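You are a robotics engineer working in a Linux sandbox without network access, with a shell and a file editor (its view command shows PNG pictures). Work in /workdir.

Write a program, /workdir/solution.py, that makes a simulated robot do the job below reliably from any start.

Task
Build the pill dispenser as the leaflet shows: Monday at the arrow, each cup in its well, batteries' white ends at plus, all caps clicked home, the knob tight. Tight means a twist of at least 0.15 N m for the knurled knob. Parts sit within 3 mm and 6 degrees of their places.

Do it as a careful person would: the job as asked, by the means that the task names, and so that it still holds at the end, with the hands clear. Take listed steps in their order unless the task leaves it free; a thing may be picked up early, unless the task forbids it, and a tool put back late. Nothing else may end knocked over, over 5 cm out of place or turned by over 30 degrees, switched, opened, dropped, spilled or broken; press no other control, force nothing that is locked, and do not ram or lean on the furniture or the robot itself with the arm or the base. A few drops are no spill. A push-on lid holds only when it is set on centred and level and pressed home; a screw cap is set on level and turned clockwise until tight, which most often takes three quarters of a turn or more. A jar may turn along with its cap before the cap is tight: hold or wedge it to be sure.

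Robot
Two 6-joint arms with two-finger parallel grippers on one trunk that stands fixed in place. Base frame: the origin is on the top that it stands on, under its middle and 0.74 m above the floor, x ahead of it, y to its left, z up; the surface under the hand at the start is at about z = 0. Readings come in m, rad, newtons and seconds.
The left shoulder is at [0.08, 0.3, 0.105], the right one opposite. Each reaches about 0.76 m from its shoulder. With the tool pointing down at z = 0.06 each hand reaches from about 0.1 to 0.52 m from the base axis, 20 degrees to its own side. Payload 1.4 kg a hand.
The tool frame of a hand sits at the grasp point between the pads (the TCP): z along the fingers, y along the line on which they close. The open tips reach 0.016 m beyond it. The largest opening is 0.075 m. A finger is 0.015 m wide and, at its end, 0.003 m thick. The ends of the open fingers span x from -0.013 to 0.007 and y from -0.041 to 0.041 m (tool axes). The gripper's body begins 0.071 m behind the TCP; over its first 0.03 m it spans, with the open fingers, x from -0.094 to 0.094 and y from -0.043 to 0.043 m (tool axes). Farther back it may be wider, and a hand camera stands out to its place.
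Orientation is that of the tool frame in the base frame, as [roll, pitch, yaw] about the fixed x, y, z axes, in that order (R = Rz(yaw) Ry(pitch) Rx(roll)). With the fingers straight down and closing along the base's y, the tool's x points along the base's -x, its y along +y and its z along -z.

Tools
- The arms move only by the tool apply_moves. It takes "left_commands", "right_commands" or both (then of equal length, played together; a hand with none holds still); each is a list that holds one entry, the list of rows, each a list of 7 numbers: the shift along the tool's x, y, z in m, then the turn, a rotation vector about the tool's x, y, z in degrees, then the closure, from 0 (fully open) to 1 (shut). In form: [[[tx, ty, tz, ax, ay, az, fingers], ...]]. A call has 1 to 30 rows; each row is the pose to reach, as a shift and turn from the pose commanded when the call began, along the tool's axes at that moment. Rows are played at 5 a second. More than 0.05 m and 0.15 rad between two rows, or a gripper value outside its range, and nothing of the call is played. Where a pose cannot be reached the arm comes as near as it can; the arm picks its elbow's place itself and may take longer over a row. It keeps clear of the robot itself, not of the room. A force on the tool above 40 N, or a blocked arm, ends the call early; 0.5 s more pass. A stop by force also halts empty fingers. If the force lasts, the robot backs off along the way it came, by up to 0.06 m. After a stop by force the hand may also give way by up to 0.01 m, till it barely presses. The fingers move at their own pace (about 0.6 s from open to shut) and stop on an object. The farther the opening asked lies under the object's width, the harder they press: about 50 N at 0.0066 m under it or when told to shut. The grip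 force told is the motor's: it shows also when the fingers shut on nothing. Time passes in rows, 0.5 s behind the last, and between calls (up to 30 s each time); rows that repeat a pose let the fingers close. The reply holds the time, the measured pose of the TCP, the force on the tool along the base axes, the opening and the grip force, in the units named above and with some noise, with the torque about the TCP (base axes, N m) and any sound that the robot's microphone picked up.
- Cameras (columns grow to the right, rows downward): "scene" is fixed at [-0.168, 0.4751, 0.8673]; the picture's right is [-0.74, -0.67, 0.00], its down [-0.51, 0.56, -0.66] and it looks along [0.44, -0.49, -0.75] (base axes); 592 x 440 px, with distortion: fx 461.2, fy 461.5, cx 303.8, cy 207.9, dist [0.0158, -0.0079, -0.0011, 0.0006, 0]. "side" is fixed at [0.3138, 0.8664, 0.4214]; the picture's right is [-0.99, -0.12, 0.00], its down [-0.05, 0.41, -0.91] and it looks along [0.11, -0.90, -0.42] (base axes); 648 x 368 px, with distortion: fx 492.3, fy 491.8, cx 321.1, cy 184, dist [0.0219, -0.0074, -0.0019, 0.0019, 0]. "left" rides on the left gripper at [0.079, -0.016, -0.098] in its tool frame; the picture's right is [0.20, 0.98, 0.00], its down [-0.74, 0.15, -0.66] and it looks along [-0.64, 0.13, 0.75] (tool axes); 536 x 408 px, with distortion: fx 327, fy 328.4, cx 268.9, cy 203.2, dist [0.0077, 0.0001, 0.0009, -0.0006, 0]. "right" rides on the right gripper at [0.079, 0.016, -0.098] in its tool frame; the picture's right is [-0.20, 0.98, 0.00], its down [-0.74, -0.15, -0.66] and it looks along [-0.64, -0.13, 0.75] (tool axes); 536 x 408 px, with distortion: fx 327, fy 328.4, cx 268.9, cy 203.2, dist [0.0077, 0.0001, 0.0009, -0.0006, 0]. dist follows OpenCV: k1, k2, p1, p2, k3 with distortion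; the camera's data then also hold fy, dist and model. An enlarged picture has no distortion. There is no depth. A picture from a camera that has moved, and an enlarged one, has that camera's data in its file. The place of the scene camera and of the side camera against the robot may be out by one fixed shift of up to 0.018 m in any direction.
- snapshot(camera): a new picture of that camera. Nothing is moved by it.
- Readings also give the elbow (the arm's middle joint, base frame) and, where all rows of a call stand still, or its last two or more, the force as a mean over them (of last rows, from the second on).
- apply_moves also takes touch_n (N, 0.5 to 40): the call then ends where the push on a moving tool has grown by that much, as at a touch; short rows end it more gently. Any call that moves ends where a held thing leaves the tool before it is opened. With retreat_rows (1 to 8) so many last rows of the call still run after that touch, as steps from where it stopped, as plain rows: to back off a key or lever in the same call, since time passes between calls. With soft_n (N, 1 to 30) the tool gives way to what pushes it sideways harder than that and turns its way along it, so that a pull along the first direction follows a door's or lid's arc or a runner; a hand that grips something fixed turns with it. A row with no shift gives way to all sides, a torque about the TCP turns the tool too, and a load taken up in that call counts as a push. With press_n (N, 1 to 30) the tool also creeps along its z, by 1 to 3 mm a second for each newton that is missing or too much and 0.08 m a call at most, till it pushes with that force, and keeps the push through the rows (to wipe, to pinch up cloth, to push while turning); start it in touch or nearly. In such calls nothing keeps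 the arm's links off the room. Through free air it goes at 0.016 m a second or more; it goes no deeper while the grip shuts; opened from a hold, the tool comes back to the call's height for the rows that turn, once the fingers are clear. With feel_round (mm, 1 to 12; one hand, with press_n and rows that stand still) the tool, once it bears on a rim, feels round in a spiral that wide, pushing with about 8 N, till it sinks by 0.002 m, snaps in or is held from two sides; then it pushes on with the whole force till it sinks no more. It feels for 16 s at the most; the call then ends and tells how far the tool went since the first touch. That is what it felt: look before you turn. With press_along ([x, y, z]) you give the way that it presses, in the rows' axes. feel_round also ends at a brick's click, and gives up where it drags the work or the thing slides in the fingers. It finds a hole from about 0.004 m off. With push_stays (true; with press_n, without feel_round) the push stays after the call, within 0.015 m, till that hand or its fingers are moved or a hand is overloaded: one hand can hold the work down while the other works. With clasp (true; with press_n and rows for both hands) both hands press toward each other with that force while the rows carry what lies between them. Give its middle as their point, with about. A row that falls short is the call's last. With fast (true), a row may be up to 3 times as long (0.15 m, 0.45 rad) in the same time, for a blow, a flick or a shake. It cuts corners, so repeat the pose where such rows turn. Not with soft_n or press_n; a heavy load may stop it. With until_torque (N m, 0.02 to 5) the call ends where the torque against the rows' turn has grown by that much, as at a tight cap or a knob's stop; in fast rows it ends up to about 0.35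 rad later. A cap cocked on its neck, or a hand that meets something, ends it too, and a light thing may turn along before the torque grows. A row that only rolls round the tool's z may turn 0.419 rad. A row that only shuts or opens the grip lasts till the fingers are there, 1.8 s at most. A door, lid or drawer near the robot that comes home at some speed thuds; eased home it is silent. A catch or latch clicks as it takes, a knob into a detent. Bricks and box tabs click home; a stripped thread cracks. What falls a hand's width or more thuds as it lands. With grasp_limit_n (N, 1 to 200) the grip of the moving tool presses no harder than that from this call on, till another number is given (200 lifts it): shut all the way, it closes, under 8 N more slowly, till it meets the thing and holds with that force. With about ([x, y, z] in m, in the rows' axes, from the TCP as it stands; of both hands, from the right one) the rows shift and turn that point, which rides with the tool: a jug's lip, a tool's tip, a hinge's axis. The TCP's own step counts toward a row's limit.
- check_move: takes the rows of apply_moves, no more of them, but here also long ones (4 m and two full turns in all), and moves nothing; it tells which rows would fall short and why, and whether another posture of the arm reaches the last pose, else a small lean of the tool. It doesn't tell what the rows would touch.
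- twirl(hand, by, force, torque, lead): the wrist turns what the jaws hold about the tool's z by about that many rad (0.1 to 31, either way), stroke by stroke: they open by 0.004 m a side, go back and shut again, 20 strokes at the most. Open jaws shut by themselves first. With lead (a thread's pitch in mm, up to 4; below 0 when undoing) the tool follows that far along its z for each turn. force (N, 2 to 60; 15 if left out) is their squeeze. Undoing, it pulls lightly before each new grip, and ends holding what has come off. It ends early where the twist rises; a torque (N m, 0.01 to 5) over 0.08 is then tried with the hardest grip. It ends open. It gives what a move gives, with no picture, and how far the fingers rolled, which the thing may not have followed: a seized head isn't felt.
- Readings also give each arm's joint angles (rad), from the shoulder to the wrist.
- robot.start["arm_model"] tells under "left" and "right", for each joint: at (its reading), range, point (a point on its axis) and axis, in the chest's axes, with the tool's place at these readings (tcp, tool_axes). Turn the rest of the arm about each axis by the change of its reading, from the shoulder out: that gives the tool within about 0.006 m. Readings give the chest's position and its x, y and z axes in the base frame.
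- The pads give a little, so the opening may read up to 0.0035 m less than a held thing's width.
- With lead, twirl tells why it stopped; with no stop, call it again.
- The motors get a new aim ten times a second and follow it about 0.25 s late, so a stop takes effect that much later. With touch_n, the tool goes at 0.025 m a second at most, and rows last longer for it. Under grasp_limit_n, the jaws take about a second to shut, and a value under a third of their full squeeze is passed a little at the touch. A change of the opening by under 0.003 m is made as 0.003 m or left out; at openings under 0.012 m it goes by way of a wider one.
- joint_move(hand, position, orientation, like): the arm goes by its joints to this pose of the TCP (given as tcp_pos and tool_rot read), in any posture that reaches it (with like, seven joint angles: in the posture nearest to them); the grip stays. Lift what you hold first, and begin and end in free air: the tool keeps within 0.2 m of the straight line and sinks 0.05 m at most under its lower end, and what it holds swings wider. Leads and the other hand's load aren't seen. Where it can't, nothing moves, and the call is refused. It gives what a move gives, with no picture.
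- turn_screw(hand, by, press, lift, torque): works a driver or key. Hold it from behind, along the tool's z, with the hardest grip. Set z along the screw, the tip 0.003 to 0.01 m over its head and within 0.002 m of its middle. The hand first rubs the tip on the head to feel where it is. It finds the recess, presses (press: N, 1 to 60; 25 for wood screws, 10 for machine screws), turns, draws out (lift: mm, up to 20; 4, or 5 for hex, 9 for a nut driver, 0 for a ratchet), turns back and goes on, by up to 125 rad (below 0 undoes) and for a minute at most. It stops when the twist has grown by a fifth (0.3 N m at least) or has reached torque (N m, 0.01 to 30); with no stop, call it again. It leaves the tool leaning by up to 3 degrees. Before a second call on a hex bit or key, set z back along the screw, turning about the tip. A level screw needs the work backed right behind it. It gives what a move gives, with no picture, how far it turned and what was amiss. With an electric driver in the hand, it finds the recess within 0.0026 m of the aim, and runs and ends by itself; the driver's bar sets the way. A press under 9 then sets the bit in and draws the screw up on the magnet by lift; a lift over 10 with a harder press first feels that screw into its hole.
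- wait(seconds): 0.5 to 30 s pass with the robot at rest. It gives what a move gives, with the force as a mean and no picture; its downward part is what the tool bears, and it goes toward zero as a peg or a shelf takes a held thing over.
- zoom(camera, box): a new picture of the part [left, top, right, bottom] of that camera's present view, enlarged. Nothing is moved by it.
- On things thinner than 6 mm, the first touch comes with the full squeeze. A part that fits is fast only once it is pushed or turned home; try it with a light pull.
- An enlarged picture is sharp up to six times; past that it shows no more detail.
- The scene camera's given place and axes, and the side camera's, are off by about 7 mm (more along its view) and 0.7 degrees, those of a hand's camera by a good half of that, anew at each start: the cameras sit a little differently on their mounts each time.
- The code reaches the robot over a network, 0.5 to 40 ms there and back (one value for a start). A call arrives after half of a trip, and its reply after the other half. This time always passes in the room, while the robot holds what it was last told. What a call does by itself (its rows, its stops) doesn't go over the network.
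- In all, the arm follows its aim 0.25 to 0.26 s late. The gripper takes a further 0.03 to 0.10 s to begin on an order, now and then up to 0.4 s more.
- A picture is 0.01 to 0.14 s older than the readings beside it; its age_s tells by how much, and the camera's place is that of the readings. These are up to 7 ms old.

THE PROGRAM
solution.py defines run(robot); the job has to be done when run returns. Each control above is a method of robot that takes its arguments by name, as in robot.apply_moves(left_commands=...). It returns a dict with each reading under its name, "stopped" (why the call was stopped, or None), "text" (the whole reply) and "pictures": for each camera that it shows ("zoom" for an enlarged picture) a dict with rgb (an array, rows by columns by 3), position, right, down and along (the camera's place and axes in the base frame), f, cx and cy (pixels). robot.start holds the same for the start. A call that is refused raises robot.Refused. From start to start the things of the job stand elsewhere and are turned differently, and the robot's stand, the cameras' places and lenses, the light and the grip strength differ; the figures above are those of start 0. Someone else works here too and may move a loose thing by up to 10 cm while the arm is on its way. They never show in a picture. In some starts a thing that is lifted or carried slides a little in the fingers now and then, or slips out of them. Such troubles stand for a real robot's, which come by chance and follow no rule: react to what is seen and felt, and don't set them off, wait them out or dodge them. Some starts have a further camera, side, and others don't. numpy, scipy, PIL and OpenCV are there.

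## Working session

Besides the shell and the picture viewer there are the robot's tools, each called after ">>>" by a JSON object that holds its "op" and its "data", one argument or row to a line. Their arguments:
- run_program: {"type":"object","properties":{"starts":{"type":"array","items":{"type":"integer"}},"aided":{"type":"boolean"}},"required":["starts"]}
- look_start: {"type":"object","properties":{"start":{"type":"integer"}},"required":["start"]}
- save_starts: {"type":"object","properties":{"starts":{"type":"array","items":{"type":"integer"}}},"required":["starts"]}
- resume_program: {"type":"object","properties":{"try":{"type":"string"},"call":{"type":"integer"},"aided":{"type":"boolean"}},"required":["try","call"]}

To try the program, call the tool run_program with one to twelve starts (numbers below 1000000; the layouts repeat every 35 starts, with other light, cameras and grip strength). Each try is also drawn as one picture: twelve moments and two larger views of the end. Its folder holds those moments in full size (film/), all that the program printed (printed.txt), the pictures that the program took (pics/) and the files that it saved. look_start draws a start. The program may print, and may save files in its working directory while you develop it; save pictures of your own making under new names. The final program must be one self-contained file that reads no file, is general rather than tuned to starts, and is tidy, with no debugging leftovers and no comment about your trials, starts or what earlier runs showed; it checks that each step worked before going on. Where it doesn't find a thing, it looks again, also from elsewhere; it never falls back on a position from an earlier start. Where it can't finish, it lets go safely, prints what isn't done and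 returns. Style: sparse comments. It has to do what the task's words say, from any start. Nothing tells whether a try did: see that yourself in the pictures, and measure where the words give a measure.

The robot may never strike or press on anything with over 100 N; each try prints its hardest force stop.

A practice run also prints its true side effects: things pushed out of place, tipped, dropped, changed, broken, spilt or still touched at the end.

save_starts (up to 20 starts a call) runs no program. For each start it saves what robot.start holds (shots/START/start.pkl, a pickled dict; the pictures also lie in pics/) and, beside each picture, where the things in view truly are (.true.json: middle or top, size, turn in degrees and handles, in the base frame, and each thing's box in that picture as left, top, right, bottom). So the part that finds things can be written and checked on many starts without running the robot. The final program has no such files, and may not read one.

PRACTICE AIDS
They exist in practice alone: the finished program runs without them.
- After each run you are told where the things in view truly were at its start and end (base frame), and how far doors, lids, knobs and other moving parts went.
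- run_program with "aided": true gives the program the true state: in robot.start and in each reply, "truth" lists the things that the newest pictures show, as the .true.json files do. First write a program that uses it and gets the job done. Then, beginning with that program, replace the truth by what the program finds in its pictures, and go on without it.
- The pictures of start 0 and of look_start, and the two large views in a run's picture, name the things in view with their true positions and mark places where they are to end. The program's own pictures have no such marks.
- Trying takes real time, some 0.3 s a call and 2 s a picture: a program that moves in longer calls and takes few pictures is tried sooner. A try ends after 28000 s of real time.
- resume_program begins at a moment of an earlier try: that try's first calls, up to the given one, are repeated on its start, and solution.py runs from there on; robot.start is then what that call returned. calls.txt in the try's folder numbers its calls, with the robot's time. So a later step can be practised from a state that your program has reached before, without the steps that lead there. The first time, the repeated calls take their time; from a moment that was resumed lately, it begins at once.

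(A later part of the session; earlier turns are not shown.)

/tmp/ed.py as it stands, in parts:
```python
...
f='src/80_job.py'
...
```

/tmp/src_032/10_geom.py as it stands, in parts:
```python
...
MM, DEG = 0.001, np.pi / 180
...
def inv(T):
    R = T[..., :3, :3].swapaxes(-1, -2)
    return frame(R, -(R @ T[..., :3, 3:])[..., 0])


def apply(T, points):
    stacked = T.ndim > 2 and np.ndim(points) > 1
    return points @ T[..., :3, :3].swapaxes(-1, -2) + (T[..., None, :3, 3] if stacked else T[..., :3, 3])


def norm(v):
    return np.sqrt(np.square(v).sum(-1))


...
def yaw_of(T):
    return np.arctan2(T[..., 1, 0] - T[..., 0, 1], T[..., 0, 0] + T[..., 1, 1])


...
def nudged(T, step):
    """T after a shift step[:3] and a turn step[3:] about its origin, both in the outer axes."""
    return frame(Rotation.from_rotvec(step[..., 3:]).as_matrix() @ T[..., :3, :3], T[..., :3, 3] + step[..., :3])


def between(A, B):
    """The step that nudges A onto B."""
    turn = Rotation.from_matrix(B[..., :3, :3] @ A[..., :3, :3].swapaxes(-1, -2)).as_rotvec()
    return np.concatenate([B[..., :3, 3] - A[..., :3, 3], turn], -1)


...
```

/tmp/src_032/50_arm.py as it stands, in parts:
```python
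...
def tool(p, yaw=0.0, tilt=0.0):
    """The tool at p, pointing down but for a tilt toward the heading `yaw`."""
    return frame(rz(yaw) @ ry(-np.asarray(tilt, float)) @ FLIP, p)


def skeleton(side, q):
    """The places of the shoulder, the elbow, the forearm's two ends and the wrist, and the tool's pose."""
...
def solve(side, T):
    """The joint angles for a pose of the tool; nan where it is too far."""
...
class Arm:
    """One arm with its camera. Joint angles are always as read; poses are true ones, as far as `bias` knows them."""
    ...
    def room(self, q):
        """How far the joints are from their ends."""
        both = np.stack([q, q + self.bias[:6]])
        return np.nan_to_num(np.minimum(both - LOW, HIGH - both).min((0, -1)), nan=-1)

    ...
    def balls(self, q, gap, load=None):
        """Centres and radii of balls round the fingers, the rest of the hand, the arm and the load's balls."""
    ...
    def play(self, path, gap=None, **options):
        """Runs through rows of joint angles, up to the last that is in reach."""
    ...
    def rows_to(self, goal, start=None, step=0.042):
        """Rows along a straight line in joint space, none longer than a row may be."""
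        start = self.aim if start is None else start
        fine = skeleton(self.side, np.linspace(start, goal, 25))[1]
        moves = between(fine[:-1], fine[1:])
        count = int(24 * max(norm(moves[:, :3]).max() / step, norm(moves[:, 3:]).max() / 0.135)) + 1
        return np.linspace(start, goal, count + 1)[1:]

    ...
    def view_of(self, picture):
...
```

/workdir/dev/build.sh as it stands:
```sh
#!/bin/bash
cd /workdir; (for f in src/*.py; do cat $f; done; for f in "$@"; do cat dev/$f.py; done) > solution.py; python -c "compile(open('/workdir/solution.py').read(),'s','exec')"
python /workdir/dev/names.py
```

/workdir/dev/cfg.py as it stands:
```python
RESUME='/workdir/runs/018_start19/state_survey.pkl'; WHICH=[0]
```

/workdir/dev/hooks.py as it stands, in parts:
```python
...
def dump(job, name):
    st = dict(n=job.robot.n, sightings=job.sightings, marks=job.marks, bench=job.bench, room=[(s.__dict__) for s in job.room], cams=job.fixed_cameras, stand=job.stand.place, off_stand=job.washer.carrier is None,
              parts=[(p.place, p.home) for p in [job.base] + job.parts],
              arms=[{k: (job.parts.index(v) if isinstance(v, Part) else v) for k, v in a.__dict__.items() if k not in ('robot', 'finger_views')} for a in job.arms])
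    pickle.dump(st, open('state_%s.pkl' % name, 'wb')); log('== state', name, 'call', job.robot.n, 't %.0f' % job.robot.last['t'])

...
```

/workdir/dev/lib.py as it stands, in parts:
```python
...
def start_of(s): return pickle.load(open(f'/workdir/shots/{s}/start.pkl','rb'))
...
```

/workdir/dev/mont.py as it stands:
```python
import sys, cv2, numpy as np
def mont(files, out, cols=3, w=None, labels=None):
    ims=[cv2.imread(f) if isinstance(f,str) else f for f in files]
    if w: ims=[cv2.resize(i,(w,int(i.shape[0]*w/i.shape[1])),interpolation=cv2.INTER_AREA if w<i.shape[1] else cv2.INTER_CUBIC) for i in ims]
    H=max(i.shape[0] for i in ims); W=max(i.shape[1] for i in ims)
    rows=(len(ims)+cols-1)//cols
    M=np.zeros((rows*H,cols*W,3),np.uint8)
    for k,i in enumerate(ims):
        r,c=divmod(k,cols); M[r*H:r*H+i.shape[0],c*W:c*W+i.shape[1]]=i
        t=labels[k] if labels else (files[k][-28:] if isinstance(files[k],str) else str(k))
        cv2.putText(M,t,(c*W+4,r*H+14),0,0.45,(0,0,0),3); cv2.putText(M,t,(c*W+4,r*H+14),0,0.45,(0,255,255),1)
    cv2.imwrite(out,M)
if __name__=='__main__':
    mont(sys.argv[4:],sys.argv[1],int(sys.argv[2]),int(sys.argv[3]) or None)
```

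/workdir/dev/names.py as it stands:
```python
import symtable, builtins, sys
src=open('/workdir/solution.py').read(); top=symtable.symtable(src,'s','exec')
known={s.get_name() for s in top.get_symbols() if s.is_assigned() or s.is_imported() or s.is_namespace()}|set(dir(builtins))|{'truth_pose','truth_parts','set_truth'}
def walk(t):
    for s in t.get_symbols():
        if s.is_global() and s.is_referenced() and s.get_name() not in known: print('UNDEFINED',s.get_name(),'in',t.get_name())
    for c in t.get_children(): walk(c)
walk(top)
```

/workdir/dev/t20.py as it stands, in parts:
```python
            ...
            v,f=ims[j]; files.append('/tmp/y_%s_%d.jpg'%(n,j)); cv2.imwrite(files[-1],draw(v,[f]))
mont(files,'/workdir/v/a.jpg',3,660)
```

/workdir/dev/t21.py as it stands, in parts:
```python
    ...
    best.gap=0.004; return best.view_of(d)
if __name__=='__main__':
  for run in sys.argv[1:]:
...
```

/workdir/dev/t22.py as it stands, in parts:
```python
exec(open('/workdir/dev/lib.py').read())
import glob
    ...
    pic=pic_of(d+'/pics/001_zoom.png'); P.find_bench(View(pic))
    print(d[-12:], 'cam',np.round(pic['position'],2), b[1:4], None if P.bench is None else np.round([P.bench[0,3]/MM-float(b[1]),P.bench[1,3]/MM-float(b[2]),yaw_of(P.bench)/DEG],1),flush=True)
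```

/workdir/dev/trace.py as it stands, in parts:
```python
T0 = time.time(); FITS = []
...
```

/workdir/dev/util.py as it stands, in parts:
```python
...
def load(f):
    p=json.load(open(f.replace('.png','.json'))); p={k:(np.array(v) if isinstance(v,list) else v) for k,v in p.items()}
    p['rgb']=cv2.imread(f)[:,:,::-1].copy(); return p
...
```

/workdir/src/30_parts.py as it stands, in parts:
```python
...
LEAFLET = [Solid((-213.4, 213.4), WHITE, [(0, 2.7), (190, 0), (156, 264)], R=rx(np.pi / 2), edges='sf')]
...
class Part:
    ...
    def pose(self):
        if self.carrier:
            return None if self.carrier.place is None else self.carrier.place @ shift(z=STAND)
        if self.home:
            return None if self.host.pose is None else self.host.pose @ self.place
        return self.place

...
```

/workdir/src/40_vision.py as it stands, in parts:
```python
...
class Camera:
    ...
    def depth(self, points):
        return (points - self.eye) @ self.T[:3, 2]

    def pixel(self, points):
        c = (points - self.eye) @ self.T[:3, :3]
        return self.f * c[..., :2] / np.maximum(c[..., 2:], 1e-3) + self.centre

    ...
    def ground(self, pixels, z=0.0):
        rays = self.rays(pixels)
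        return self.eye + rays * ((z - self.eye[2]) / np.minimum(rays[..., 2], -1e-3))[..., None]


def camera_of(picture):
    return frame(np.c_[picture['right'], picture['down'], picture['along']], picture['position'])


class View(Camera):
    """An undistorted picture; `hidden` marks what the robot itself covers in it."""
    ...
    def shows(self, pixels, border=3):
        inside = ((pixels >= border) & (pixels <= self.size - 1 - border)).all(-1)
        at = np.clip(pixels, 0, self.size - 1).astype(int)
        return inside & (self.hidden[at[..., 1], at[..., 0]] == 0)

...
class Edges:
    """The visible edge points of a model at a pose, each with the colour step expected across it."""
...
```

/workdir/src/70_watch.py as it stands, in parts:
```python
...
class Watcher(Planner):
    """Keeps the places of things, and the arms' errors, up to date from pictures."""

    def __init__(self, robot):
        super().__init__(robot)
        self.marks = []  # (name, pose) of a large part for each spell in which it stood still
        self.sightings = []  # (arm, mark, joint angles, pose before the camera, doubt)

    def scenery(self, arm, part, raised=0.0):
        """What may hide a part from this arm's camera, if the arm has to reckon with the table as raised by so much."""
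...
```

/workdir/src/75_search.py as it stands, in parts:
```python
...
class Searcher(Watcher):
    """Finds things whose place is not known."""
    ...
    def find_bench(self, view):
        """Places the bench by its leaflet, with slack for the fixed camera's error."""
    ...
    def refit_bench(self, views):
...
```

```bash
cd /workdir && export OMP_NUM_THREADS=1 OPENBLAS_NUM_THREADS=1 && cat > /tmp/w.py <<'E'
exec(open('/workdir/dev/lib.py').read())
class R: pass
def pic_of(f):
    d=json.load(open(f.replace('.png','.json'))); d['rgb']=cv2.imread(f)[:,:,::-1].copy(); return d
d='/workdir/runs/033_start55'
r=R(); r.start=start_of(20); P=Searcher(r)
for n in ('001','009','010','112','113'):
    P.bench=None; P.find_bench(View(pic_of(d+f'/pics/{n}_zoom.png'))); print(n,None if P.bench is None else (P.bench[:2,3]/MM,yaw_of(P.bench)/DEG))
st=pickle.load(open(d+'/state_survey.pkl','rb')); a=P.arms[1]; a.__dict__.update(st['arms'][1]); a.load=None
v=a.view_of(pic_of(d+'/pics/107_zoom.png'))
px=np.array([[785,900-608],[560,1060-608],[660,608-608]])*536/800
print(v.ground(px), apply(inv(st['bench']),v.ground(px)))
print(a.bias[:8]/DEG,a.bias[8:11]/MM)
E
python /tmp/w.py; grep -n "BENCH\|\.room\b" src/*.py | grep -v "arm.room\|self.room(q)" | cut -c1-170
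```

```text
001 None
009 None
010 (array([529.0244, -20.0705]), np.float64(-0.04436972594014128))
112 None
113 (array([528.9956, -20.0467]), np.float64(-0.05183840707745703))
[[ 0.7212 -0.5695  0.    ]
 [ 0.4966 -0.5659  0.    ]
 [ 0.7233 -0.3247  0.    ]] [[ 0.1956 -0.558   0.    ]
 [-0.029  -0.5548  0.    ]
 [ 0.1972 -0.3132  0.    ]]
[-0.3648  0.3583 -0.0429  1.115   1.0671 -1.8955 -4.4994 -8.4792] [3.9431 4.7944 1.4127]
src/30_parts.py:69:BENCH = LEAFLET + [box((205, 400), (-900, 1500), (0, 900), None), box((-520, 400), (-900, -550), (0, 900), None),
src/60_plan.py:48:        self.bench, self.room = None, MOUNTINGS
src/60_plan.py:75:        return self.room + self.things(without)
src/60_plan.py:186:        room = self.clearance(arm, arm.joints_for(T), OPEN, self.room)
src/75_search.py:28:            self.room = MOUNTINGS + placed(BENCH, self.bench)
src/75_search.py:29:            self.room += [solid for y in (-0.03, 0.03) for solid in placed(LEAFLET, self.bench @ shift(-0.035, y))]
src/75_search.py:39:            self.room = MOUNTINGS + placed(BENCH, self.bench)
src/75_search.py:46:        free = distance_to(MOUNTINGS + placed(BENCH, self.bench), cells, 0.01) > 0
src/75_search.py:107:        solids = MOUNTINGS + placed(BENCH, self.bench) + self.things()
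```

```bash
cd /workdir && export OMP_NUM_THREADS=1 OPENBLAS_NUM_THREADS=1 && cat > dev/t23.py <<'E'
exec(open('/workdir/dev/lib.py').read())
class R: pass
def pic_of(f):
    d=json.load(open(f.replace('.png','.json'))); d['rgb']=cv2.imread(f)[:,:,::-1].copy(); return d
files=[]
for s in map(int,sys.argv[1:]):
  r=R(); r.start=start_of(s); P=Searcher(r)
  for cam in ('scene','side'):
    if cam not in r.start['pictures']: continue
    v=View(r.start['pictures'][cam]); S=4
    im=cv2.resize(np.clip(255*(v.rgb[:,:,::-1]/255.)**0.6,0,255).astype(np.uint8),None,fx=S,fy=S,interpolation=cv2.INTER_CUBIC)
    a=min(P.arms,key=lambda a:norm(a.pose[:3,3]-v.eye))
    c,rad=a.balls(a.q,a.gap)
    for p,q in list(zip(c,rad))[24:]:
        cv2.circle(im,tuple(np.round(v.pixel(p)*S).astype(int)),int(q*v.f/v.depth(p)*S),(0,255,0),1,cv2.LINE_AA)
    m=(v.pixel(c[-1])*S).astype(int); w=int(0.2*v.f/v.depth(c[-1])*S)
    if not v.shows(v.pixel(c[-1])): continue
    im=cv2.copyMakeBorder(im,w,w,w,w,cv2.BORDER_CONSTANT)[m[1]:m[1]+2*w,m[0]:m[0]+2*w]
    files.append(f'/tmp/arm_{s}_{cam}.jpg'); cv2.imwrite(files[-1],im)
mont(files,'/workdir/v/a.jpg',4,480)
E
python dev/t23.py 20 25 1 5 6 7 8
```

```text
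(no output)
```

View /workdir/v/a.jpg

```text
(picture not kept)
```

```bash
cd /workdir && export OMP_NUM_THREADS=1 OPENBLAS_NUM_THREADS=1 && cp -r src /tmp/src_033 && cat > dev/t24.py <<'E'
exec(open('/workdir/dev/lib.py').read())
class R: pass
def pic_of(f):
    d=json.load(open(f.replace('.png','.json'))); d['rgb']=cv2.imread(f)[:,:,::-1].copy(); return d
def hand_views(d):
    s=int(d.split('start')[1])%35; r=R(); r.start=start_of(s); P=Searcher(r)
    st=pickle.load(open(d+'/state_survey.pkl','rb'))
    for a,x in zip(P.arms,st['arms']): a.__dict__.update(x); a.load=None
    out=[]
    fs=sorted(glob.glob(d+'/pics/*_zoom.png'),key=lambda f:int(f.split('/')[-1].split('_')[0]))
    nz=sum(1 for l in open(d+'/calls.txt') if 'zoom' in l and int(l.split()[0])<=st['n'])
    for f in fs[:nz]:
        p=pic_of(f); best=None
        for a in P.arms:
            q=solve(a.side,camera_of(p)@inv(a.nominal_mount))
            if p['rgb'].shape[:2]==a.lens['rgb'].shape[:2] and a.room(q)>-0.02 and abs(p['f']/a.lens['f']-1)<0.1:
                e=min([norm(q-sg[2]) for sg in st['sightings'] if P.arms[sg[0]] is a]+[1+abs(p['position'][1]-0.3*a.side)])
                if best is None or e<best[0]: best=(e,a)
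        if best: a=best[1]; a.gap=0.075 if best[0]<0.01 else 0.004; v=a.view_of(p); v.arm=a; v.calib=best[0]<0.01; out.append(v)
    return P,st,out,fs
if __name__=='__main__':
  for d in sys.argv[1:]:
    P,st,views,fs=hand_views(d)
    for f in fs[:4]:
        if P.bench is None: P.find_bench(View(pic_of(f)))
    rough=P.bench; line=[d[-11:],'rough',np.round([rough[0,3]/MM,rough[1,3]/MM,yaw_of(rough)/DEG],1)]
    for name,vs in (('L',[v for v in views if v.calib and v.arm is P.arms[0]]),('LR',[v for v in views if v.calib]),('all',views)):
        P.bench=rough; P.refit_bench(vs)
        line+=[name,sum(len(Edges(v,LEAFLET,rough))>25 for v in vs),'-' if P.bench is rough else np.round([P.bench[0,3]/MM,P.bench[1,3]/MM,yaw_of(P.bench)/DEG],1)]
    print(*line,flush=True)
E
python dev/t24.py runs/033_* runs/031_start{40,41,50,53,36,42} runs/032_start{75,81,79,88}
```

```text
033_start37 rough [538.1 163.2   0.3] L 3 [523.6 143.1   0.3] LR 8 [523.7 137.    0.4] all 9 [525.3 140.2   0.6]
033_start38 rough [ 488.9 -378.8   -2.4] L 6 [ 502.2 -357.4   -3. ] LR 12 [ 502.  -357.4   -2.7] all 14 [ 502.2 -357.1   -2.8]
033_start43 rough [539.7 115.9   0.3] L 5 [525.2 141.4  -0.1] LR 8 [525.9 141.8  -0.3] all 9 [525.9 141.8  -0.3]
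033_start45 rough [531.1  21.3  -0.4] L 3 [525.7  43.7   0.1] LR 8 [526.5  40.3   0.1] all 11 [526.7  39.3   0.1]
033_start46 rough [ 524.1 -385.4   -0.7] L 6 [ 523.2 -359.4   -1.2] LR 12 [ 523.4 -362.7   -0.7] all 14 [ 523.5 -363.5   -0.7]
033_start47 rough [536.  140.4   1.1] L 6 [516.5 147.    1.2] LR 10 [517.7 146.7   0.8] all 12 [517.2 144.8   1.2]
033_start49 rough [ 522.2 -170.8    0.1] L 4 [ 523.7 -162.3   -0.7] LR 7 [ 524.3 -163.9   -0.6] all 14 [ 525.4 -165.8   -0.7]
033_start51 rough [534.6  26.2  -0. ] L 5 [524.7  41.5   0.1] LR 10 [524.6  40.6   0.3] all 15 [526.1  38.6   0.3]
033_start54 rough [529.7 119.6  -0.8] L 6 [525.9 142.3  -0. ] LR 10 [526.3 142.5  -0.1] all 14 [525.7 140.7   0.3]
033_start55 rough [529.  -20.1  -0. ] L 9 [527.1 -10.3  -0.4] LR 17 [527.  -11.2  -0.2] all 26 [527.  -11.   -0.2]
033_start60 rough [505.7 146.2   0.6] L 6 [525.6 143.1   0.5] LR 11 [525.7 136.8   0.3] all 11 [525.7 136.8   0.3]
033_start67 rough [528.4  33.8   0.1] L 3 [520.7  52.1  -0.1] LR 8 [522.2  49.5  -0.1] all 10 [522.1  49.   -0.1]Traceback (most recent call last):
  File "/workdir/dev/t24.py", line 23, in <module>
    P,st,views,fs=hand_views(d)
                  ~~~~~~~~~~^^^
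  File "/workdir/dev/t24.py", line 11, in hand_views
    nz=sum(1 for l in open(d+'/calls.txt') if 'zoom' in l and int(l.split()[0])<=st['n'])
                      ~~~~^^^^^^^^^^^^^^^^
FileNotFoundError: [Errno 2] No such file or directory: 'runs/031_start40/calls.txt'
```

```bash
cd /workdir && cat > dev/jointexp.py <<'E'

import pickle
def run(robot):
    rng = np.random.default_rng(1); out = []
    arms = [Arm(robot, 'left'), Arm(robot, 'right')]
    for k, arm in enumerate(arms):
        for n in range(22):
            while True:
                h = -arm.side * rng.uniform(0, 25) * DEG; r = rng.uniform(0.16, 0.34)
                T = tool(arm.foot + [r * np.cos(h), r * np.sin(h), rng.uniform(0.16, 0.22)], h + rng.uniform(-100, 100) * DEG * (n % 3 > 0), rng.uniform(-15, 35) * DEG)
                q = solve(arm.side, T)
                if arm.room(q) > 0.12 and arm.clearance_ok(q): break
            def go(goal, tag):
                before, qb = arm.aim, arm.q
                arm.play(arm.rows_to(goal))
                out.append((k, n, tag, before, qb, arm.aim, arm.q, arm.cut_short))
            go(q, 'far')
            s = rng.choice([-1, 1], 6)
            go(q + 0.05 * s, 'big'); go(q + 0.056 * s, 'small'); go(q + 0.058 * s, 'tiny')
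            go(q, 'big'); go(q - 0.006 * s, 'small'); go(q - 0.008 * s, 'tiny'); go(arm.aim, 'still')
        arm.play(arm.rows_to(solve(arm.side, tool(arm.foot + [0.25, 0, 0.17], 0, 15 * DEG))))
    pickle.dump(out, open('joints.pkl', 'wb'))
Arm.clearance_ok = lambda arm, q: q[2] < 2.1 and abs(q[0]) < 0.7
E
dev/build.sh jointexp
```

```text
(no output)
```

>>> {"op": "run_program", "data": {
  "starts": [55,60,49,43,45,37],
  "aided": true
}}

```text
start 55: the program ran to its end; ended at 304 s after 664 calls; force stops 0; side effects: none; picture: runs/034_start55/film.png
truly, at the start (base frame, m): dispenser base middle [0.371, -0.019, 0.05], turned -92.0 degrees; monday dose cup middle [0.376, -0.247, 0.016], turned -122.0 degrees; tuesday dose cup middle [0.191, -0.252, 0.016], turned -81.0 degrees; wednesday dose cup middle [0.246, -0.462, 0.016], turned -161.0 degrees; thursday dose cup middle [0.284, -0.181, 0.016], turned -28.0 degrees; friday dose cup middle [0.101, -0.14, 0.016], turned -156.0 degrees; saturday dose cup middle [0.295, -0.314, 0.016], turned -47.0 degrees; sunday dose cup middle [0.179, -0.058, 0.016], turned -84.0 degrees; cup wheel middle [0.413, 0.201, 0.015], turned 80.0 degrees; dispenser cover middle [0.561, -0.372, 0.029], turned -36.0 degrees; cover washer middle [0.487, -0.15, 0.013], turned -89.0 degrees; dispenser battery middle [0.276, 0.161, 0.007], turned 122.0 degrees; dispenser battery middle [0.18, -0.121, 0.007], turned 93.0 degrees; battery hatch middle [0.284, 0.378, 0.011], turned 55.0 degrees; alarm lens middle [0.205, 0.214, 0.012], turned -26.0 degrees; window lid middle [0.448, 0.353, 0.012], turned 16.0 degrees
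truly, at the end (base frame, m): dispenser base middle [0.371, -0.019, 0.05], turned -92.0 degrees; monday dose cup middle [0.376, -0.247, 0.016], turned -122.0 degrees; tuesday dose cup middle [0.191, -0.252, 0.016], turned -81.0 degrees; wednesday dose cup middle [0.246, -0.462, 0.016], turned -161.0 degrees; thursday dose cup middle [0.284, -0.181, 0.016], turned -28.0 degrees; friday dose cup middle [0.101, -0.14, 0.016], turned -156.0 degrees; saturday dose cup middle [0.295, -0.314, 0.016], turned -47.0 degrees; sunday dose cup middle [0.179, -0.058, 0.016], turned -84.0 degrees; cup wheel middle [0.413, 0.201, 0.015], turned 80.0 degrees; dispenser cover middle [0.561, -0.372, 0.029], turned -36.0 degrees; cover washer middle [0.487, -0.15, 0.013], turned -89.0 degrees; dispenser battery middle [0.276, 0.161, 0.007], turned 122.0 degrees; dispenser battery middle [0.18, -0.121, 0.007], turned 93.0 degrees; battery hatch middle [0.284, 0.378, 0.011], turned 55.0 degrees; alarm lens middle [0.205, 0.214, 0.012], turned -26.0 degrees; window lid middle [0.448, 0.353, 0.012], turned 16.0 degrees

start 60: the program ran to its end; ended at 325 s after 664 calls; force stops 0; side effects: none; picture: runs/034_start60/film.png
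truly, at the start (base frame, m): dispenser base middle [0.36, 0.12, 0.05], turned -90.0 degrees; monday dose cup middle [0.32, -0.052, 0.016], turned 12.0 degrees; tuesday dose cup middle [0.279, -0.128, 0.016], turned -127.0 degrees; wednesday dose cup middle [0.232, -0.204, 0.016], turned 94.0 degrees; friday dose cup middle [0.117, -0.013, 0.016], turned -99.0 degrees; saturday dose cup middle [0.355, -0.198, 0.016], turned -59.0 degrees; sunday dose cup middle [0.347, -0.001, 0.016], turned -6.0 degrees; cup wheel middle [0.393, 0.343, 0.015], turned -52.0 degrees; dispenser cover middle [0.527, -0.224, 0.029], turned 22.0 degrees; cover washer middle [0.472, -0.027, 0.013], turned -77.0 degrees; dispenser battery middle [0.124, 0.099, 0.007], turned 163.0 degrees; dispenser battery middle [0.136, 0.15, 0.007], turned 166.0 degrees; battery hatch middle [0.169, 0.269, 0.011], turned -67.0 degrees; alarm lens middle [0.133, 0.39, 0.012], turned -127.0 degrees; window lid middle [0.441, 0.562, 0.012], turned -34.0 degrees; knurled knob middle [0.546, 0.441, 0.01], turned 30.0 degrees
truly, at the end (base frame, m): dispenser base middle [0.36, 0.12, 0.05], turned -90.0 degrees; monday dose cup middle [0.32, -0.052, 0.016], turned 12.0 degrees; tuesday dose cup middle [0.279, -0.128, 0.016], turned -127.0 degrees; wednesday dose cup middle [0.232, -0.204, 0.016], turned 94.0 degrees; friday dose cup middle [0.117, -0.013, 0.016], turned -99.0 degrees; saturday dose cup middle [0.355, -0.198, 0.016], turned -59.0 degrees; sunday dose cup middle [0.347, -0.001, 0.016], turned -6.0 degrees; cup wheel middle [0.393, 0.343, 0.015], turned -52.0 degrees; dispenser cover middle [0.527, -0.224, 0.029], turned 22.0 degrees; cover washer middle [0.472, -0.027, 0.013], turned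 -77.0 degrees; dispenser battery middle [0.124, 0.099, 0.007], turned 163.0 degrees; dispenser battery middle [0.136, 0.15, 0.007], turned 166.0 degrees; battery hatch middle [0.169, 0.269, 0.011], turned -67.0 degrees; alarm lens middle [0.133, 0.39, 0.012], turned -127.0 degrees; window lid middle [0.441, 0.562, 0.012], turned -34.0 degrees; knurled knob middle [0.546, 0.441, 0.01], turned 30.0 degrees

start 49: the program ran to its end; ended at 306 s after 664 calls; force stops 0; side effects: none; picture: runs/034_start49/film.png
truly, at the start (base frame, m): dispenser base middle [0.36, -0.18, 0.05], turned -90.0 degrees; monday dose cup middle [0.314, -0.46, 0.016], turned -17.0 degrees; tuesday dose cup middle [0.245, -0.336, 0.016], turned 161.0 degrees; wednesday dose cup middle [0.222, -0.478, 0.016], turned 129.0 degrees; thursday dose cup middle [0.372, -0.34, 0.016], turned -110.0 degrees; friday dose cup middle [0.164, -0.282, 0.016], turned -28.0 degrees; saturday dose cup middle [0.287, -0.583, 0.016], turned 146.0 degrees; sunday dose cup middle [0.303, -0.324, 0.016], turned 39.0 degrees; cup wheel middle [0.396, 0.047, 0.015], turned -63.0 degrees; dispenser cover middle [0.518, -0.551, 0.029], turned -159.0 degrees; cover washer middle [0.466, -0.362, 0.013], turned -70.0 degrees; dispenser battery middle [0.137, -0.064, 0.007], turned -31.0 degrees; dispenser battery middle [0.379, 0.233, 0.007], turned -106.0 degrees; battery hatch middle [0.113, 0.017, 0.011], turned -91.0 degrees; alarm lens middle [0.114, 0.161, 0.012], turned 91.0 degrees; window lid middle [0.211, 0.135, 0.012], turned 21.0 degrees
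truly, at the end (base frame, m): dispenser base middle [0.36, -0.18, 0.05], turned -90.0 degrees; monday dose cup middle [0.314, -0.46, 0.016], turned -17.0 degrees; tuesday dose cup middle [0.245, -0.336, 0.016], turned 161.0 degrees; wednesday dose cup middle [0.222, -0.478, 0.016], turned 129.0 degrees; thursday dose cup middle [0.372, -0.34, 0.016], turned -110.0 degrees; friday dose cup middle [0.164, -0.282, 0.016], turned -28.0 degrees; saturday dose cup middle [0.287, -0.583, 0.016], turned 146.0 degrees; sunday dose cup middle [0.303, -0.324, 0.016], turned 39.0 degrees; cup wheel middle [0.396, 0.047, 0.015], turned -63.0 degrees; dispenser cover middle [0.518, -0.551, 0.029], turned -159.0 degrees; cover washer middle [0.466, -0.362, 0.013], turned -70.0 degrees; dispenser battery middle [0.137, -0.064, 0.007], turned -31.0 degrees; dispenser battery middle [0.379, 0.233, 0.007], turned -106.0 degrees; battery hatch middle [0.113, 0.017, 0.011], turned -91.0 degrees; alarm lens middle [0.114, 0.161, 0.012], turned 91.0 degrees; knurled knob middle [0.568, 0.234, 0.01], turned 158.0 degrees

start 43: the program ran to its end; ended at 308 s after 664 calls; force stops 0; side effects: none; picture: runs/034_start43/film.png
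truly, at the start (base frame, m): dispenser base middle [0.36, 0.12, 0.05], turned -90.0 degrees; monday dose cup middle [0.251, -0.086, 0.016], turned -9.0 degrees; tuesday dose cup middle [0.303, -0.072, 0.016], turned 85.0 degrees; wednesday dose cup middle [0.347, -0.226, 0.016], turned -122.0 degrees; thursday dose cup middle [0.408, -0.096, 0.016], turned 44.0 degrees; friday dose cup middle [0.144, -0.082, 0.016], turned -164.0 degrees; saturday dose cup middle [0.29, -0.166, 0.016], turned 48.0 degrees; sunday dose cup middle [0.364, -0.005, 0.016], turned -84.0 degrees; cup wheel middle [0.399, 0.342, 0.015], turned -50.0 degrees; dispenser cover middle [0.506, -0.253, 0.029], turned -23.0 degrees; dispenser battery middle [0.29, 0.527, 0.007], turned 65.0 degrees; dispenser battery middle [0.142, 0.042, 0.007], turned 173.0 degrees; battery hatch middle [0.21, 0.353, 0.011], turned -30.0 degrees; alarm lens middle [0.13, 0.483, 0.012], turned -79.0 degrees; window lid middle [0.136, 0.152, 0.012], turned 43.0 degrees; knurled knob middle [0.394, 0.547, 0.01], turned -124.0 degrees
truly, at the end (base frame, m): dispenser base middle [0.36, 0.12, 0.05], turned -90.0 degrees; monday dose cup middle [0.251, -0.086, 0.016], turned -9.0 degrees; tuesday dose cup middle [0.303, -0.072, 0.016], turned 85.0 degrees; wednesday dose cup middle [0.347, -0.226, 0.016], turned -122.0 degrees; thursday dose cup middle [0.408, -0.096, 0.016], turned 44.0 degrees; friday dose cup middle [0.144, -0.082, 0.016], turned -164.0 degrees; saturday dose cup middle [0.29, -0.166, 0.016], turned 48.0 degrees; sunday dose cup middle [0.364, -0.005, 0.016], turned -84.0 degrees; cup wheel middle [0.399, 0.342, 0.015], turned -50.0 degrees; dispenser cover middle [0.506, -0.253, 0.029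], turned -23.0 degrees; cover washer middle [0.474, -0.03, 0.013], turned -85.0 degrees; dispenser battery middle [0.29, 0.527, 0.007], turned 65.0 degrees; dispenser battery middle [0.142, 0.042, 0.007], turned 173.0 degrees; battery hatch middle [0.21, 0.353, 0.011], turned -30.0 degrees; alarm lens middle [0.13, 0.483, 0.012], turned -79.0 degrees; window lid middle [0.136, 0.152, 0.012], turned 43.0 degrees

start 45: the program ran to its end; ended at 305 s after 664 calls; force stops 0; side effects: none; picture: runs/034_start45/film.png
truly, at the start (base frame, m): dispenser base middle [0.361, 0.007, 0.05], turned -92.0 degrees; monday dose cup middle [0.327, -0.261, 0.016], turned -86.0 degrees; tuesday dose cup middle [0.19, -0.075, 0.016], turned -10.0 degrees; wednesday dose cup middle [0.257, -0.217, 0.016], turned -22.0 degrees; thursday dose cup middle [0.327, -0.147, 0.016], turned 103.0 degrees; friday dose cup middle [0.243, -0.322, 0.016], turned 10.0 degrees; saturday dose cup middle [0.336, -0.334, 0.016], turned 170.0 degrees; sunday dose cup middle [0.225, -0.147, 0.016], turned -177.0 degrees; cup wheel middle [0.415, 0.245, 0.015], turned -50.0 degrees; dispenser cover middle [0.47, -0.323, 0.029], turned 175.0 degrees; cover washer middle [0.446, -0.15, 0.013], turned -78.0 degrees; dispenser battery middle [0.196, 0.15, 0.007], turned 177.0 degrees; dispenser battery middle [0.139, 0.033, 0.007], turned 83.0 degrees; battery hatch middle [0.202, 0.461, 0.011], turned -38.0 degrees; alarm lens middle [0.244, 0.364, 0.012], turned -136.0 degrees; window lid middle [0.097, 0.177, 0.012], turned 116.0 degrees
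truly, at the end (base frame, m): dispenser base middle [0.361, 0.007, 0.05], turned -92.0 degrees; monday dose cup middle [0.327, -0.261, 0.016], turned -86.0 degrees; tuesday dose cup middle [0.19, -0.075, 0.016], turned -10.0 degrees; wednesday dose cup middle [0.257, -0.217, 0.016], turned -22.0 degrees; thursday dose cup middle [0.327, -0.147, 0.016], turned 103.0 degrees; friday dose cup middle [0.243, -0.322, 0.016], turned 10.0 degrees; saturday dose cup middle [0.336, -0.334, 0.016], turned 170.0 degrees; sunday dose cup middle [0.225, -0.147, 0.016], turned -177.0 degrees; cup wheel middle [0.415, 0.245, 0.015], turned -50.0 degrees; dispenser cover middle [0.47, -0.323, 0.029], turned 175.0 degrees; cover washer middle [0.446, -0.15, 0.013], turned -78.0 degrees; dispenser battery middle [0.139, 0.033, 0.007], turned 83.0 degrees; battery hatch middle [0.202, 0.461, 0.011], turned -38.0 degrees; alarm lens middle [0.244, 0.364, 0.012], turned -136.0 degrees; window lid middle [0.097, 0.177, 0.012], turned 116.0 degrees; knurled knob middle [0.525, 0.42, 0.01], turned 79.0 degrees

start 37: the program ran to its end; ended at 303 s after 664 calls; force stops 0; side effects: none; picture: runs/034_start37/film.png
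truly, at the start (base frame, m): dispenser base middle [0.362, 0.113, 0.05], turned -90.0 degrees; monday dose cup middle [0.362, -0.109, 0.016], turned -101.0 degrees; tuesday dose cup middle [0.191, -0.054, 0.016], turned -100.0 degrees; wednesday dose cup middle [0.232, -0.192, 0.016], turned 167.0 degrees; thursday dose cup middle [0.298, -0.089, 0.016], turned -97.0 degrees; friday dose cup middle [0.296, -0.179, 0.016], turned -127.0 degrees; saturday dose cup middle [0.24, -0.292, 0.016], turned -161.0 degrees; sunday dose cup middle [0.273, -0.015, 0.016], turned 24.0 degrees; cup wheel middle [0.405, 0.365, 0.015], turned -43.0 degrees; dispenser cover middle [0.512, -0.248, 0.029], turned 15.0 degrees; cover washer middle [0.426, -0.051, 0.013], turned -79.0 degrees; dispenser battery middle [0.125, 0.053, 0.007], turned -27.0 degrees; dispenser battery middle [0.132, -0.075, 0.007], turned 43.0 degrees; battery hatch middle [0.157, 0.159, 0.011], turned -123.0 degrees; alarm lens middle [0.09, 0.452, 0.012], turned -77.0 degrees; window lid middle [0.238, 0.314, 0.012], turned 14.0 degrees
truly, at the end (base frame, m): dispenser base middle [0.362, 0.113, 0.05], turned -90.0 degrees; monday dose cup middle [0.362, -0.109, 0.016], turned -101.0 degrees; tuesday dose cup middle [0.191, -0.054, 0.016], turned -100.0 degrees; wednesday dose cup middle [0.232, -0.192, 0.016], turned 167.0 degrees; thursday dose cup middle [0.298, -0.089, 0.016], turned -97.0 degrees; friday dose cup middle [0.296, -0.179, 0.016], turned -127.0 degrees; saturday dose cup middle [0.24, -0.292, 0.016], turned -161.0 degrees; sunday dose cup middle [0.273, -0.015, 0.016], turned 24.0 degrees; cup wheel middle [0.405, 0.365, 0.015], turned -43.0 degrees; dispenser cover middle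 [0.512, -0.248, 0.029], turned 15.0 degrees; cover washer middle [0.426, -0.051, 0.013], turned -79.0 degrees; dispenser battery middle [0.125, 0.053, 0.007], turned -27.0 degrees; dispenser battery middle [0.132, -0.075, 0.007], turned 43.0 degrees; battery hatch middle [0.157, 0.159, 0.011], turned -123.0 degrees; alarm lens middle [0.09, 0.452, 0.012], turned -77.0 degrees; window lid middle [0.238, 0.314, 0.012], turned 14.0 degrees
```

```bash
cd /workdir && export OMP_NUM_THREADS=1 OPENBLAS_NUM_THREADS=1 && cat > /tmp/j.py <<'E'
exec(open('/workdir/dev/lib.py').read())
np.set_printoptions(precision=1,suppress=True,linewidth=200)
D=pickle.load(open('/workdir/runs/034_start55/joints.pkl','rb'))
for k,n,tag,before,qb,aim,q,cut in D[:32]:
    print(k,n,tag.ljust(6),'daim',(aim-before)*1e3 if tag!='far' else np.sign(aim-before),'err',(aim-q)*1e3,'moved',(q-qb)*1e3 if tag!='far' else q/DEG,cut)
for s in (55,60,49,43,45,37):
  D=pickle.load(open(f'/workdir/runs/034_start{s}/joints.pkl','rb'))
  for k in (0,1):
    big=[d for d in D if d[0]==k and d[2]=='big']
    a,b=big[0::2],big[1::2]
    sg=np.array([np.sign(d[5]-d[3]) for d in a]); ea=np.array([d[5]-d[6] for d in a]); eb=np.array([d[5]-d[6] for d in b])
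    off=(ea+eb)/2*1e3; fr=(ea-eb)/2*sg*1e3
    print(s,k,'offset',off.mean(0),off.std(0),'friction',fr.mean(0),fr.std(0))
E
python /tmp/j.py
```

```text
0 0 far    daim [ 1. -1.  1. -1.  1. -1.] err [ 1.1 -4.8 12.6 -7.3  3.9  3.6] moved [ 18.7 -32.  115.3  63.6  89.8  -0.2] False
0 0 big    daim [-50.  50. -50.  50.  50. -50.] err [-1.5  2.2 -9.7  6.5  6.8 -7.8] moved [-47.4  43.  -27.6  36.2  47.1 -38.6] False
0 0 small  daim [-6.  6. -6.  6.  6. -6.] err [ -5.8   5.9 -11.    8.9   3.6  -7.1] moved [-1.7  2.3 -4.8  3.6  9.2 -6.8] False
0 0 tiny   daim [-2.  2. -2.  2.  2. -2.] err [ -4.2   8.2 -13.1  11.    8.4  -4.2] moved [-3.6 -0.3  0.2 -0.1 -2.8 -4.9] False
0 0 big    daim [ 58. -58.  58. -58. -58.  58.] err [  6.3  -1.1  14.1 -12.4  -0.6   4.6] moved [ 47.5 -48.7  30.7 -34.6 -49.   49.2] False
0 0 small  daim [ 6. -6.  6. -6. -6.  6.] err [ -3.4  -5.1  11.7 -11.   -9.3   3.3] moved [15.7 -2.   8.4 -7.4  2.8  7.3] False
0 0 tiny   daim [ 2. -2.  2. -2. -2.  2.] err [ -3.7  -3.4   9.3 -12.2  -9.4   3.4] moved [ 2.4 -3.7  4.4 -0.8 -1.9  2. ] False
0 0 still  daim [ 0.  0.  0. -0.  0.  0.] err [ -2.8  -0.    6.2 -12.6  -8.9   4.1] moved [-0.9 -3.4  3.1  0.4 -0.5 -0.8] False
0 1 far    daim [-1.  1. -1.  1.  1.  1.] err [  3.1  10.4 -13.8   4.2   3.7   7.6] moved [ 6.5 -1.8 91.9 67.2 90.7  1.7] False
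0 1 big    daim [-50. -50.  50.  50. -50.  50.] err [-4.5 -0.8 -5.4 13.7 -4.4  6.5] moved [-42.4 -38.8  41.6  40.5 -41.9  51.1] False
0 1 small  daim [-6. -6.  6.  6. -6.  6.] err [-2.2  0.4 -6.3 15.5 -4.6  5.1] moved [-8.4 -7.1  7.   4.2 -5.8  7.4] False
0 1 tiny   daim [-2. -2.  2.  2. -2.  2.] err [-0.4  0.3 -5.9  5.2 -6.   5.6] moved [-3.8 -2.   1.6 12.3 -0.7  1.5] False
0 1 big    daim [ 58.  58. -58. -58.  58. -58.] err [ -0.5   3.9 -11.7  -0.5  -0.4 -10.7] moved [ 58.1  54.5 -52.2 -52.3  52.4 -41.8] False
0 1 small  daim [ 6.  6. -6. -6.  6. -6.] err [  1.8   5.9 -13.2  -0.1   2.8  -5.2] moved [  3.7   4.   -4.5  -6.4   2.8 -11.5] False
0 1 tiny   daim [ 2.  2. -2. -2.  2. -2.] err [  3.4   7.  -11.6  -0.9   4.5  -7.5] moved [ 0.4  0.9 -3.7 -1.2  0.3  0.3] False
0 1 still  daim [ 0.  0.  0.  0.  0. -0.] err [  3.4   7.  -11.1  -1.3   4.5  -7.5] moved [ 0.   0.1 -0.5  0.4  0.   0. ] False
0 2 far    daim [ 1. -1.  1.  1. -1. -1.] err [ 2.1 -4.9  3.9  9.9 -3.9 -9.6] moved [ 17.8 -22.3 108.5  78.   78.  -37.2] False
0 2 big    daim [ 50. -50.  50. -50.  50. -50.] err [ 4.9 -4.5  3.5 -2.8  9.9 -1.3] moved [ 47.3 -50.4  50.4 -37.3  36.2 -58.3] False
0 2 small  daim [ 6. -6.  6. -6.  6. -6.] err [ 1.  -6.4  5.3 -2.2  8.3 -8.2] moved [ 9.8 -4.2  4.2 -6.6  7.6  1. ] False
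0 2 tiny   daim [ 2. -2.  2. -2.  2. -2.] err [ 3.6 -0.1  0.7 -0.8  5.2 -5.9] moved [-0.6 -8.3  6.6 -3.4  5.1 -4.4] False
0 2 big    daim [-58.  58. -58.  58. -58.  58.] err [ -1.3   3.4 -12.3   9.8  -5.   11.5] moved [-53.1  54.5 -45.   47.5 -47.8  40.6] False
0 2 small  daim [-6.  6. -6.  6. -6.  6.] err [ -4.9   2.3 -10.6   8.1  -5.4   3.3] moved [-2.3  7.1 -7.7  7.7 -5.6 14.2] False
0 2 tiny   daim [-2.  2. -2.  2. -2.  2.] err [ -6.8   3.9 -12.4  10.2  -7.4   5.5] moved [-0.2  0.4 -0.2 -0.1 -0.  -0.2] False
0 2 still  daim [ 0.  0. -0.  0.  0.  0.] err [ -6.8   3.9 -12.4  10.2  -7.4   5.5] moved [0. 0. 0. 0. 0. 0.] False
0 3 far    daim [ 1.  1. -1. -1.  1.  1.] err [ -0.9   5.9 -12.7  -2.1   2.8   4. ] moved [18.2 -3.3 93.7 73.5 89.8 -0.2] False
0 3 big    daim [-50.  50. -50. -50.  50.  50.] err [  0.3  10.7 -16.4  -2.4  10.5   9.7] moved [-51.2  45.2 -46.2 -49.6  42.2  44.3] False
0 3 small  daim [-6.  6. -6. -6.  6.  6.] err [ -0.3  13.4 -19.3  -2.9   7.4   7.6] moved [-5.3  3.3 -3.1 -5.6  9.1  8.1] False
0 3 tiny   daim [-2.  2. -2. -2.  2.  2.] err [ -0.3  11.4 -18.6   3.8   2.    1.4] moved [-2.1  4.  -2.7 -8.7  7.4  8.3] False
0 3 big    daim [ 58. -58.  58.  58. -58. -58.] err [ 9.  -1.6 -4.5 13.2 -0.5  0.2] moved [ 48.7 -45.1  43.9  48.6 -55.4 -56.8] False
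0 3 small  daim [ 6. -6.  6.  6. -6. -6.] err [ 3.4 -4.6 -4.8 13.6 -6.  -0.7] moved [11.6 -3.   6.3  5.7 -0.5 -5.1] False
0 3 tiny   daim [ 2. -2.  2.  2. -2. -2.] err [ 5.7 -4.6 -6.  16.6 -2.8 -2.4] moved [-0.3 -2.   3.1 -1.1 -5.3 -0.3] False
0 3 still  daim [ 0. -0.  0.  0.  0.  0.] err [ 5.7 -4.6 -6.  16.6 -2.8 -2.4] moved [0. 0. 0. 0. 0. 0.] False
55 0 offset [ 2.7  1.8 -5.7  3.   0.9  3.2] [3.6 3.8 6.7 5.3 2.  4.1] friction [3.3 6.2 8.5 6.2 6.  5.5] [2.9 3.1 4.1 3.1 1.9 2.8]
55 1 offset [-0.8 -3.   1.4 -1.5 -0.2 -0.9] [4.2 3.6 3.9 2.5 2.5 4. ] friction [3.2 6.8 8.3 5.6 5.1 5.2] [3.  2.8 2.9 1.9 2.5 3.4]
60 0 offset [ 3.9  1.1 -3.1  1.4  1.1  2.7] [4.6 3.9 6.3 3.9 3.  4.5] friction [4.1 6.1 8.5 4.5 3.7 3.5] [2.9 3.5 3.3 3.1 1.8 3. ]
60 1 offset [ 0.   0.2 -3.6  1.5  0.3 -0.1] [4.6 2.9 5.6 4.6 2.7 4.2] friction [4.9 6.6 6.9 5.3 4.5 4.6] [3.1 3.7 5.  3.7 2.2 3.1]
49 0 offset [ 2.4  2.  -4.1  1.7  0.8  1.1] [2.2 2.4 3.  2.4 1.9 2.2] friction [3.4 5.8 7.4 5.4 4.8 4.6] [1.8 2.6 2.6 1.8 2.6 1.8]
49 1 offset [-0.7 -0.  -1.8  0.5  1.  -0.3] [1.4 1.6 2.2 1.9 2.3 1.6] friction [4.  7.4 7.5 5.2 4.5 3.7] [2.2 2.7 2.2 2.4 2.5 2.9]
43 0 offset [ 2.8  1.7 -2.7  0.3  1.9  3.2] [2.1 2.2 2.2 2.3 2.  2.3] friction [3.2 5.7 6.6 5.2 5.4 4.4] [1.5 2.9 2.9 2.2 1.9 2.4]
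43 1 offset [ 1.9 -0.2 -0.5 -0.7  2.1  0.8] [2.7 1.9 2.1 1.8 2.2 2.2] friction [3.5 6.  6.7 5.  5.9 4.8] [1.2 2.3 1.9 1.7 1.6 2. ]
45 0 offset [ 0.4  0.7 -2.6  0.5 -1.   0.1] [3.1 2.  3.6 3.1 2.6 3.1] friction [3.3 6.1 8.3 7.2 5.7 3. ] [2.8 2.7 3.1 2.8 2.3 2.8]
45 1 offset [-1.1 -2.4  1.6 -1.4  0.6 -1.6] [3.3 2.9 4.  3.4 3.2 2.9] friction [4.  5.7 7.2 6.9 5.8 4.9] [2.1 2.6 2.5 1.8 2.3 2.1]
37 0 offset [ 3.5  2.2 -3.3  0.2  2.1  1.4] [3.2 3.2 4.6 2.9 2.5 3.6] friction [4.3 5.5 7.8 5.8 4.4 5.5] [2.8 3.  2.9 2.2 2.9 2.5]
37 1 offset [ 0.6  0.2 -1.6  0.7  0.8 -0.2] [3.2 2.4 3.5 2.9 2.4 3.2] friction [4.6 6.2 7.1 5.5 4.7 4.4] [2.6 3.3 3.3 2.1 2.5 3.1]
```

```bash
cd /workdir && export OMP_NUM_THREADS=1 OPENBLAS_NUM_THREADS=1 && cat > /tmp/j2.py <<'E'
exec(open('/workdir/dev/lib.py').read())
np.set_printoptions(precision=1,suppress=True,linewidth=200)
for s in (55,60,49,43,45,37):
  D=pickle.load(open(f'/workdir/runs/034_start{s}/joints.pkl','rb'))
  for k in (0,1):
    side=1-2*k
    first=[d for d in D if d[0]==k][0]; T0=skeleton(side,first[3])[1]
    big=[d for d in D if d[0]==k and d[2] in('big','small')]
    sg=np.array([np.sign(d[5]-d[3]) for d in big]); aim=np.array([d[5] for d in big]); q=np.array([d[6] for d in big])
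    def res(x):
        De=nudged(T0,x[:6])@inv(T0)
        return (solve(side,De@skeleton(side,aim)[1])-q-sg*x[6:])
    r=least_squares(lambda x:res(x).ravel(),np.zeros(12))
    e=res(r.x)*1e3
    print(s,k,'delta',r.x[:6]*1e3,'friction',r.x[6:]*1e3,'res',e.std(0),'raw',res(np.r_[np.zeros(6),r.x[6:]]).std(0)*1e3,'T0',T0[:3,3]*1e3,between(tool((0,0,0)),T0)[3:]*1e3)
    if s==55 and k==0:
        print(np.corrcoef(e.T).round(2)*100); print(e.reshape(22,4,6).mean(1))
E
python /tmp/j2.py
```

```text
55 0 delta [-0.7  0.7 -1.5  0.7  2.3 -0.7] friction [3.  6.4 7.9 6.7 5.7 4.8] res [4.6 4.5 6.9 5.1 2.9 4.7] raw [4.7 4.5 7.2 5.5 3.  4.9] T0 [394.1 295.7 116.9] [-6.6 28.   1.7]
[[100.  17.  -9.  -4.  59.  84.]
 [ 17. 100. -71.  46.  17.   8.]
 [ -9. -71. 100. -80.  -5.  -2.]
 [ -4.  46. -80. 100.  10. -14.]
 [ 59.  17.  -5.  10. 100.  45.]
 [ 84.   8.  -2. -14.  45. 100.]]
[[-4.5 -1.6  6.5 -2.8 -2.1 -5.2]
 [-3.2  1.  -2.5  4.2 -2.2 -3.6]
 [-3.1 -3.2  2.   2.6  0.7 -2.2]
 [ 1.4  2.6 -3.9  2.2  2.1  2. ]
 [-1.8 -0.7  0.3  0.6 -0.8 -2.5]
 [ 3.9 -6.4 12.3 -7.6 -2.1  5.5]
 [-4.1 -4.1  7.5 -2.1 -1.1 -4.9]
 [ 4.1  0.7 -1.8  5.1  2.5  2.8]
 [ 0.6 -1.6  6.7 -5.4 -0.1  0.2]
 [ 1.9  5.4 -9.7  7.5 -0.3  1. ]
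 [ 3.4 -3.3  8.  -4.7  2.3  3.6]
 [-2.1 -3.9  4.2  0.7 -1.5 -1.6]
 [ 5.2  0.6  0.2  0.3 -0.8  5.1]
 [ 0.2  0.2  2.9 -0.6  1.7 -3. ]
 [ 4.9  4.9 -2.8 -0.1 -1.7  3.5]
 [-6.1 -4.3  7.1 -1.1 -2.3 -4.1]
 [ 0.9  0.5  1.1 -1.   0.7  2.1]
 [-0.4  4.1 -6.3  1.7 -1.3  1.6]
 [-2.7  3.2 -4.1  4.9 -1.4 -4. ]
 [ 4.5  0.3 -7.3  8.1  2.1  2.7]
 [-3.7  0.1 -2.  -0.3 -1.5 -3.3]
 [ 0.7  0.3 -3.   6.3  1.8  4.6]]
55 1 delta [-0.3  0.  -0.6 -0.9  3.2 -0.8] friction [3.1 6.7 7.4 5.8 5.7 4.9] res [5.2 4.3 4.7 3.5 3.7 5.4] raw [5.3 4.3 4.8 3.6 3.7 5.4] T0 [ 397.7 -295.9  120.4] [ 5.6 26.  -1.7]
60 0 delta [-0.5  0.9 -0.9  0.4  1.6  0.4] friction [4.1 5.9 7.8 5.  4.4 3.9] res [5.  4.8 6.4 4.4 3.5 4.9] raw [5.4 4.9 6.6 4.6 3.6 5.1] T0 [398.2 295.8 114.6] [-4.6 11.  -1.6]
60 1 delta [-0.3 -0.1 -0.8  0.2  1.2 -0.5] friction [4.6 6.5 6.5 5.1 4.5 4.6] res [5.  4.5 6.7 5.2 3.6 4.8] raw [5.  4.5 6.7 5.2 3.5 4.8] T0 [ 397.6 -295.6  120.8] [ 5.6 28.   0.5]
49 0 delta [-0.4  0.6 -0.6 -0.4  0.6  1.1] friction [2.8 6.  7.1 5.  5.  4.6] res [3.5 3.4 3.8 3.  3.2 3.5] raw [3.4 3.4 3.8 3.1 3.1 3.5] T0 [397.7 296.6 108.3] [-3.6 12.   1.6]
49 1 delta [-0.4  0.4 -0.8  0.6  2.   0.6] friction [3.6 7.2 7.6 5.8 4.7 3.8] res [2.9 3.1 3.3 3.2 3.3 3.3] raw [2.9 3.1 3.3 3.2 3.3 3.3] T0 [ 398.7 -296.3  120.4] [ 3.6 23.  -0.6]
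43 0 delta [-0.4  0.5 -0.5 -0.9  0.7 -0.5] friction [3.2 5.9 6.5 5.3 5.7 4.6] res [2.6 3.3 3.5 3.  2.9 3.1] raw [2.7 3.4 3.5 3.  2.9 3.2] T0 [397.1 295.9 115.8] [-6.6 16.   1.6]
43 1 delta [-0.2 -0.2 -0.5  1.2  2.2 -0.1] friction [3.5 5.8 6.4 4.9 5.8 5. ] res [2.8 3.3 3.1 2.7 3.1 3.1] raw [3.  3.3 3.1 2.6 3.2 3.2] T0 [ 396.7 -295.5  121.5] [ 6.6 31.  -0.7]
45 0 delta [-0.6  0.6 -0.7  1.5  2.   0.6] friction [3.1 5.8 7.7 7.1 5.8 3.1] res [4.1 3.3 3.9 3.6 3.4 3.8] raw [4.1 3.3 4.  3.7 3.4 3.8] T0 [396.4 296.  120.8] [-7.6 19.  -0.3]
45 1 delta [ 0.   0.5 -0.3  0.8  1.7  0.2] friction [3.6 5.5 7.2 6.7 5.8 4.8] res [3.9 3.5 4.2 3.9 3.8 3.7] raw [3.8 3.5 4.3 3.9 3.7 3.6] T0 [ 397.  -296.2  126.3] [ 6.6 25.  -0.7]
37 0 delta [-0.8  0.8 -0.7 -1.4  1.7  1.7] friction [3.9 5.5 7.1 5.9 4.6 5.2] res [3.7 4.3 5.2 3.5 3.3 4. ] raw [3.7 4.3 5.2 3.6 3.3 4. ] T0 [394.9 296.  116. ] [-1.6 23.   1.6]
37 1 delta [-0.3  0.  -0.7  0.8  1.7 -0.4] friction [3.7 6.2 6.7 5.5 5.  4.2] res [4.  3.7 4.7 3.6 3.4 4.3] raw [4.  3.7 4.7 3.7 3.4 4.3] T0 [ 397.4 -296.2  120.5] [ 6.4 28.  14.5]
```

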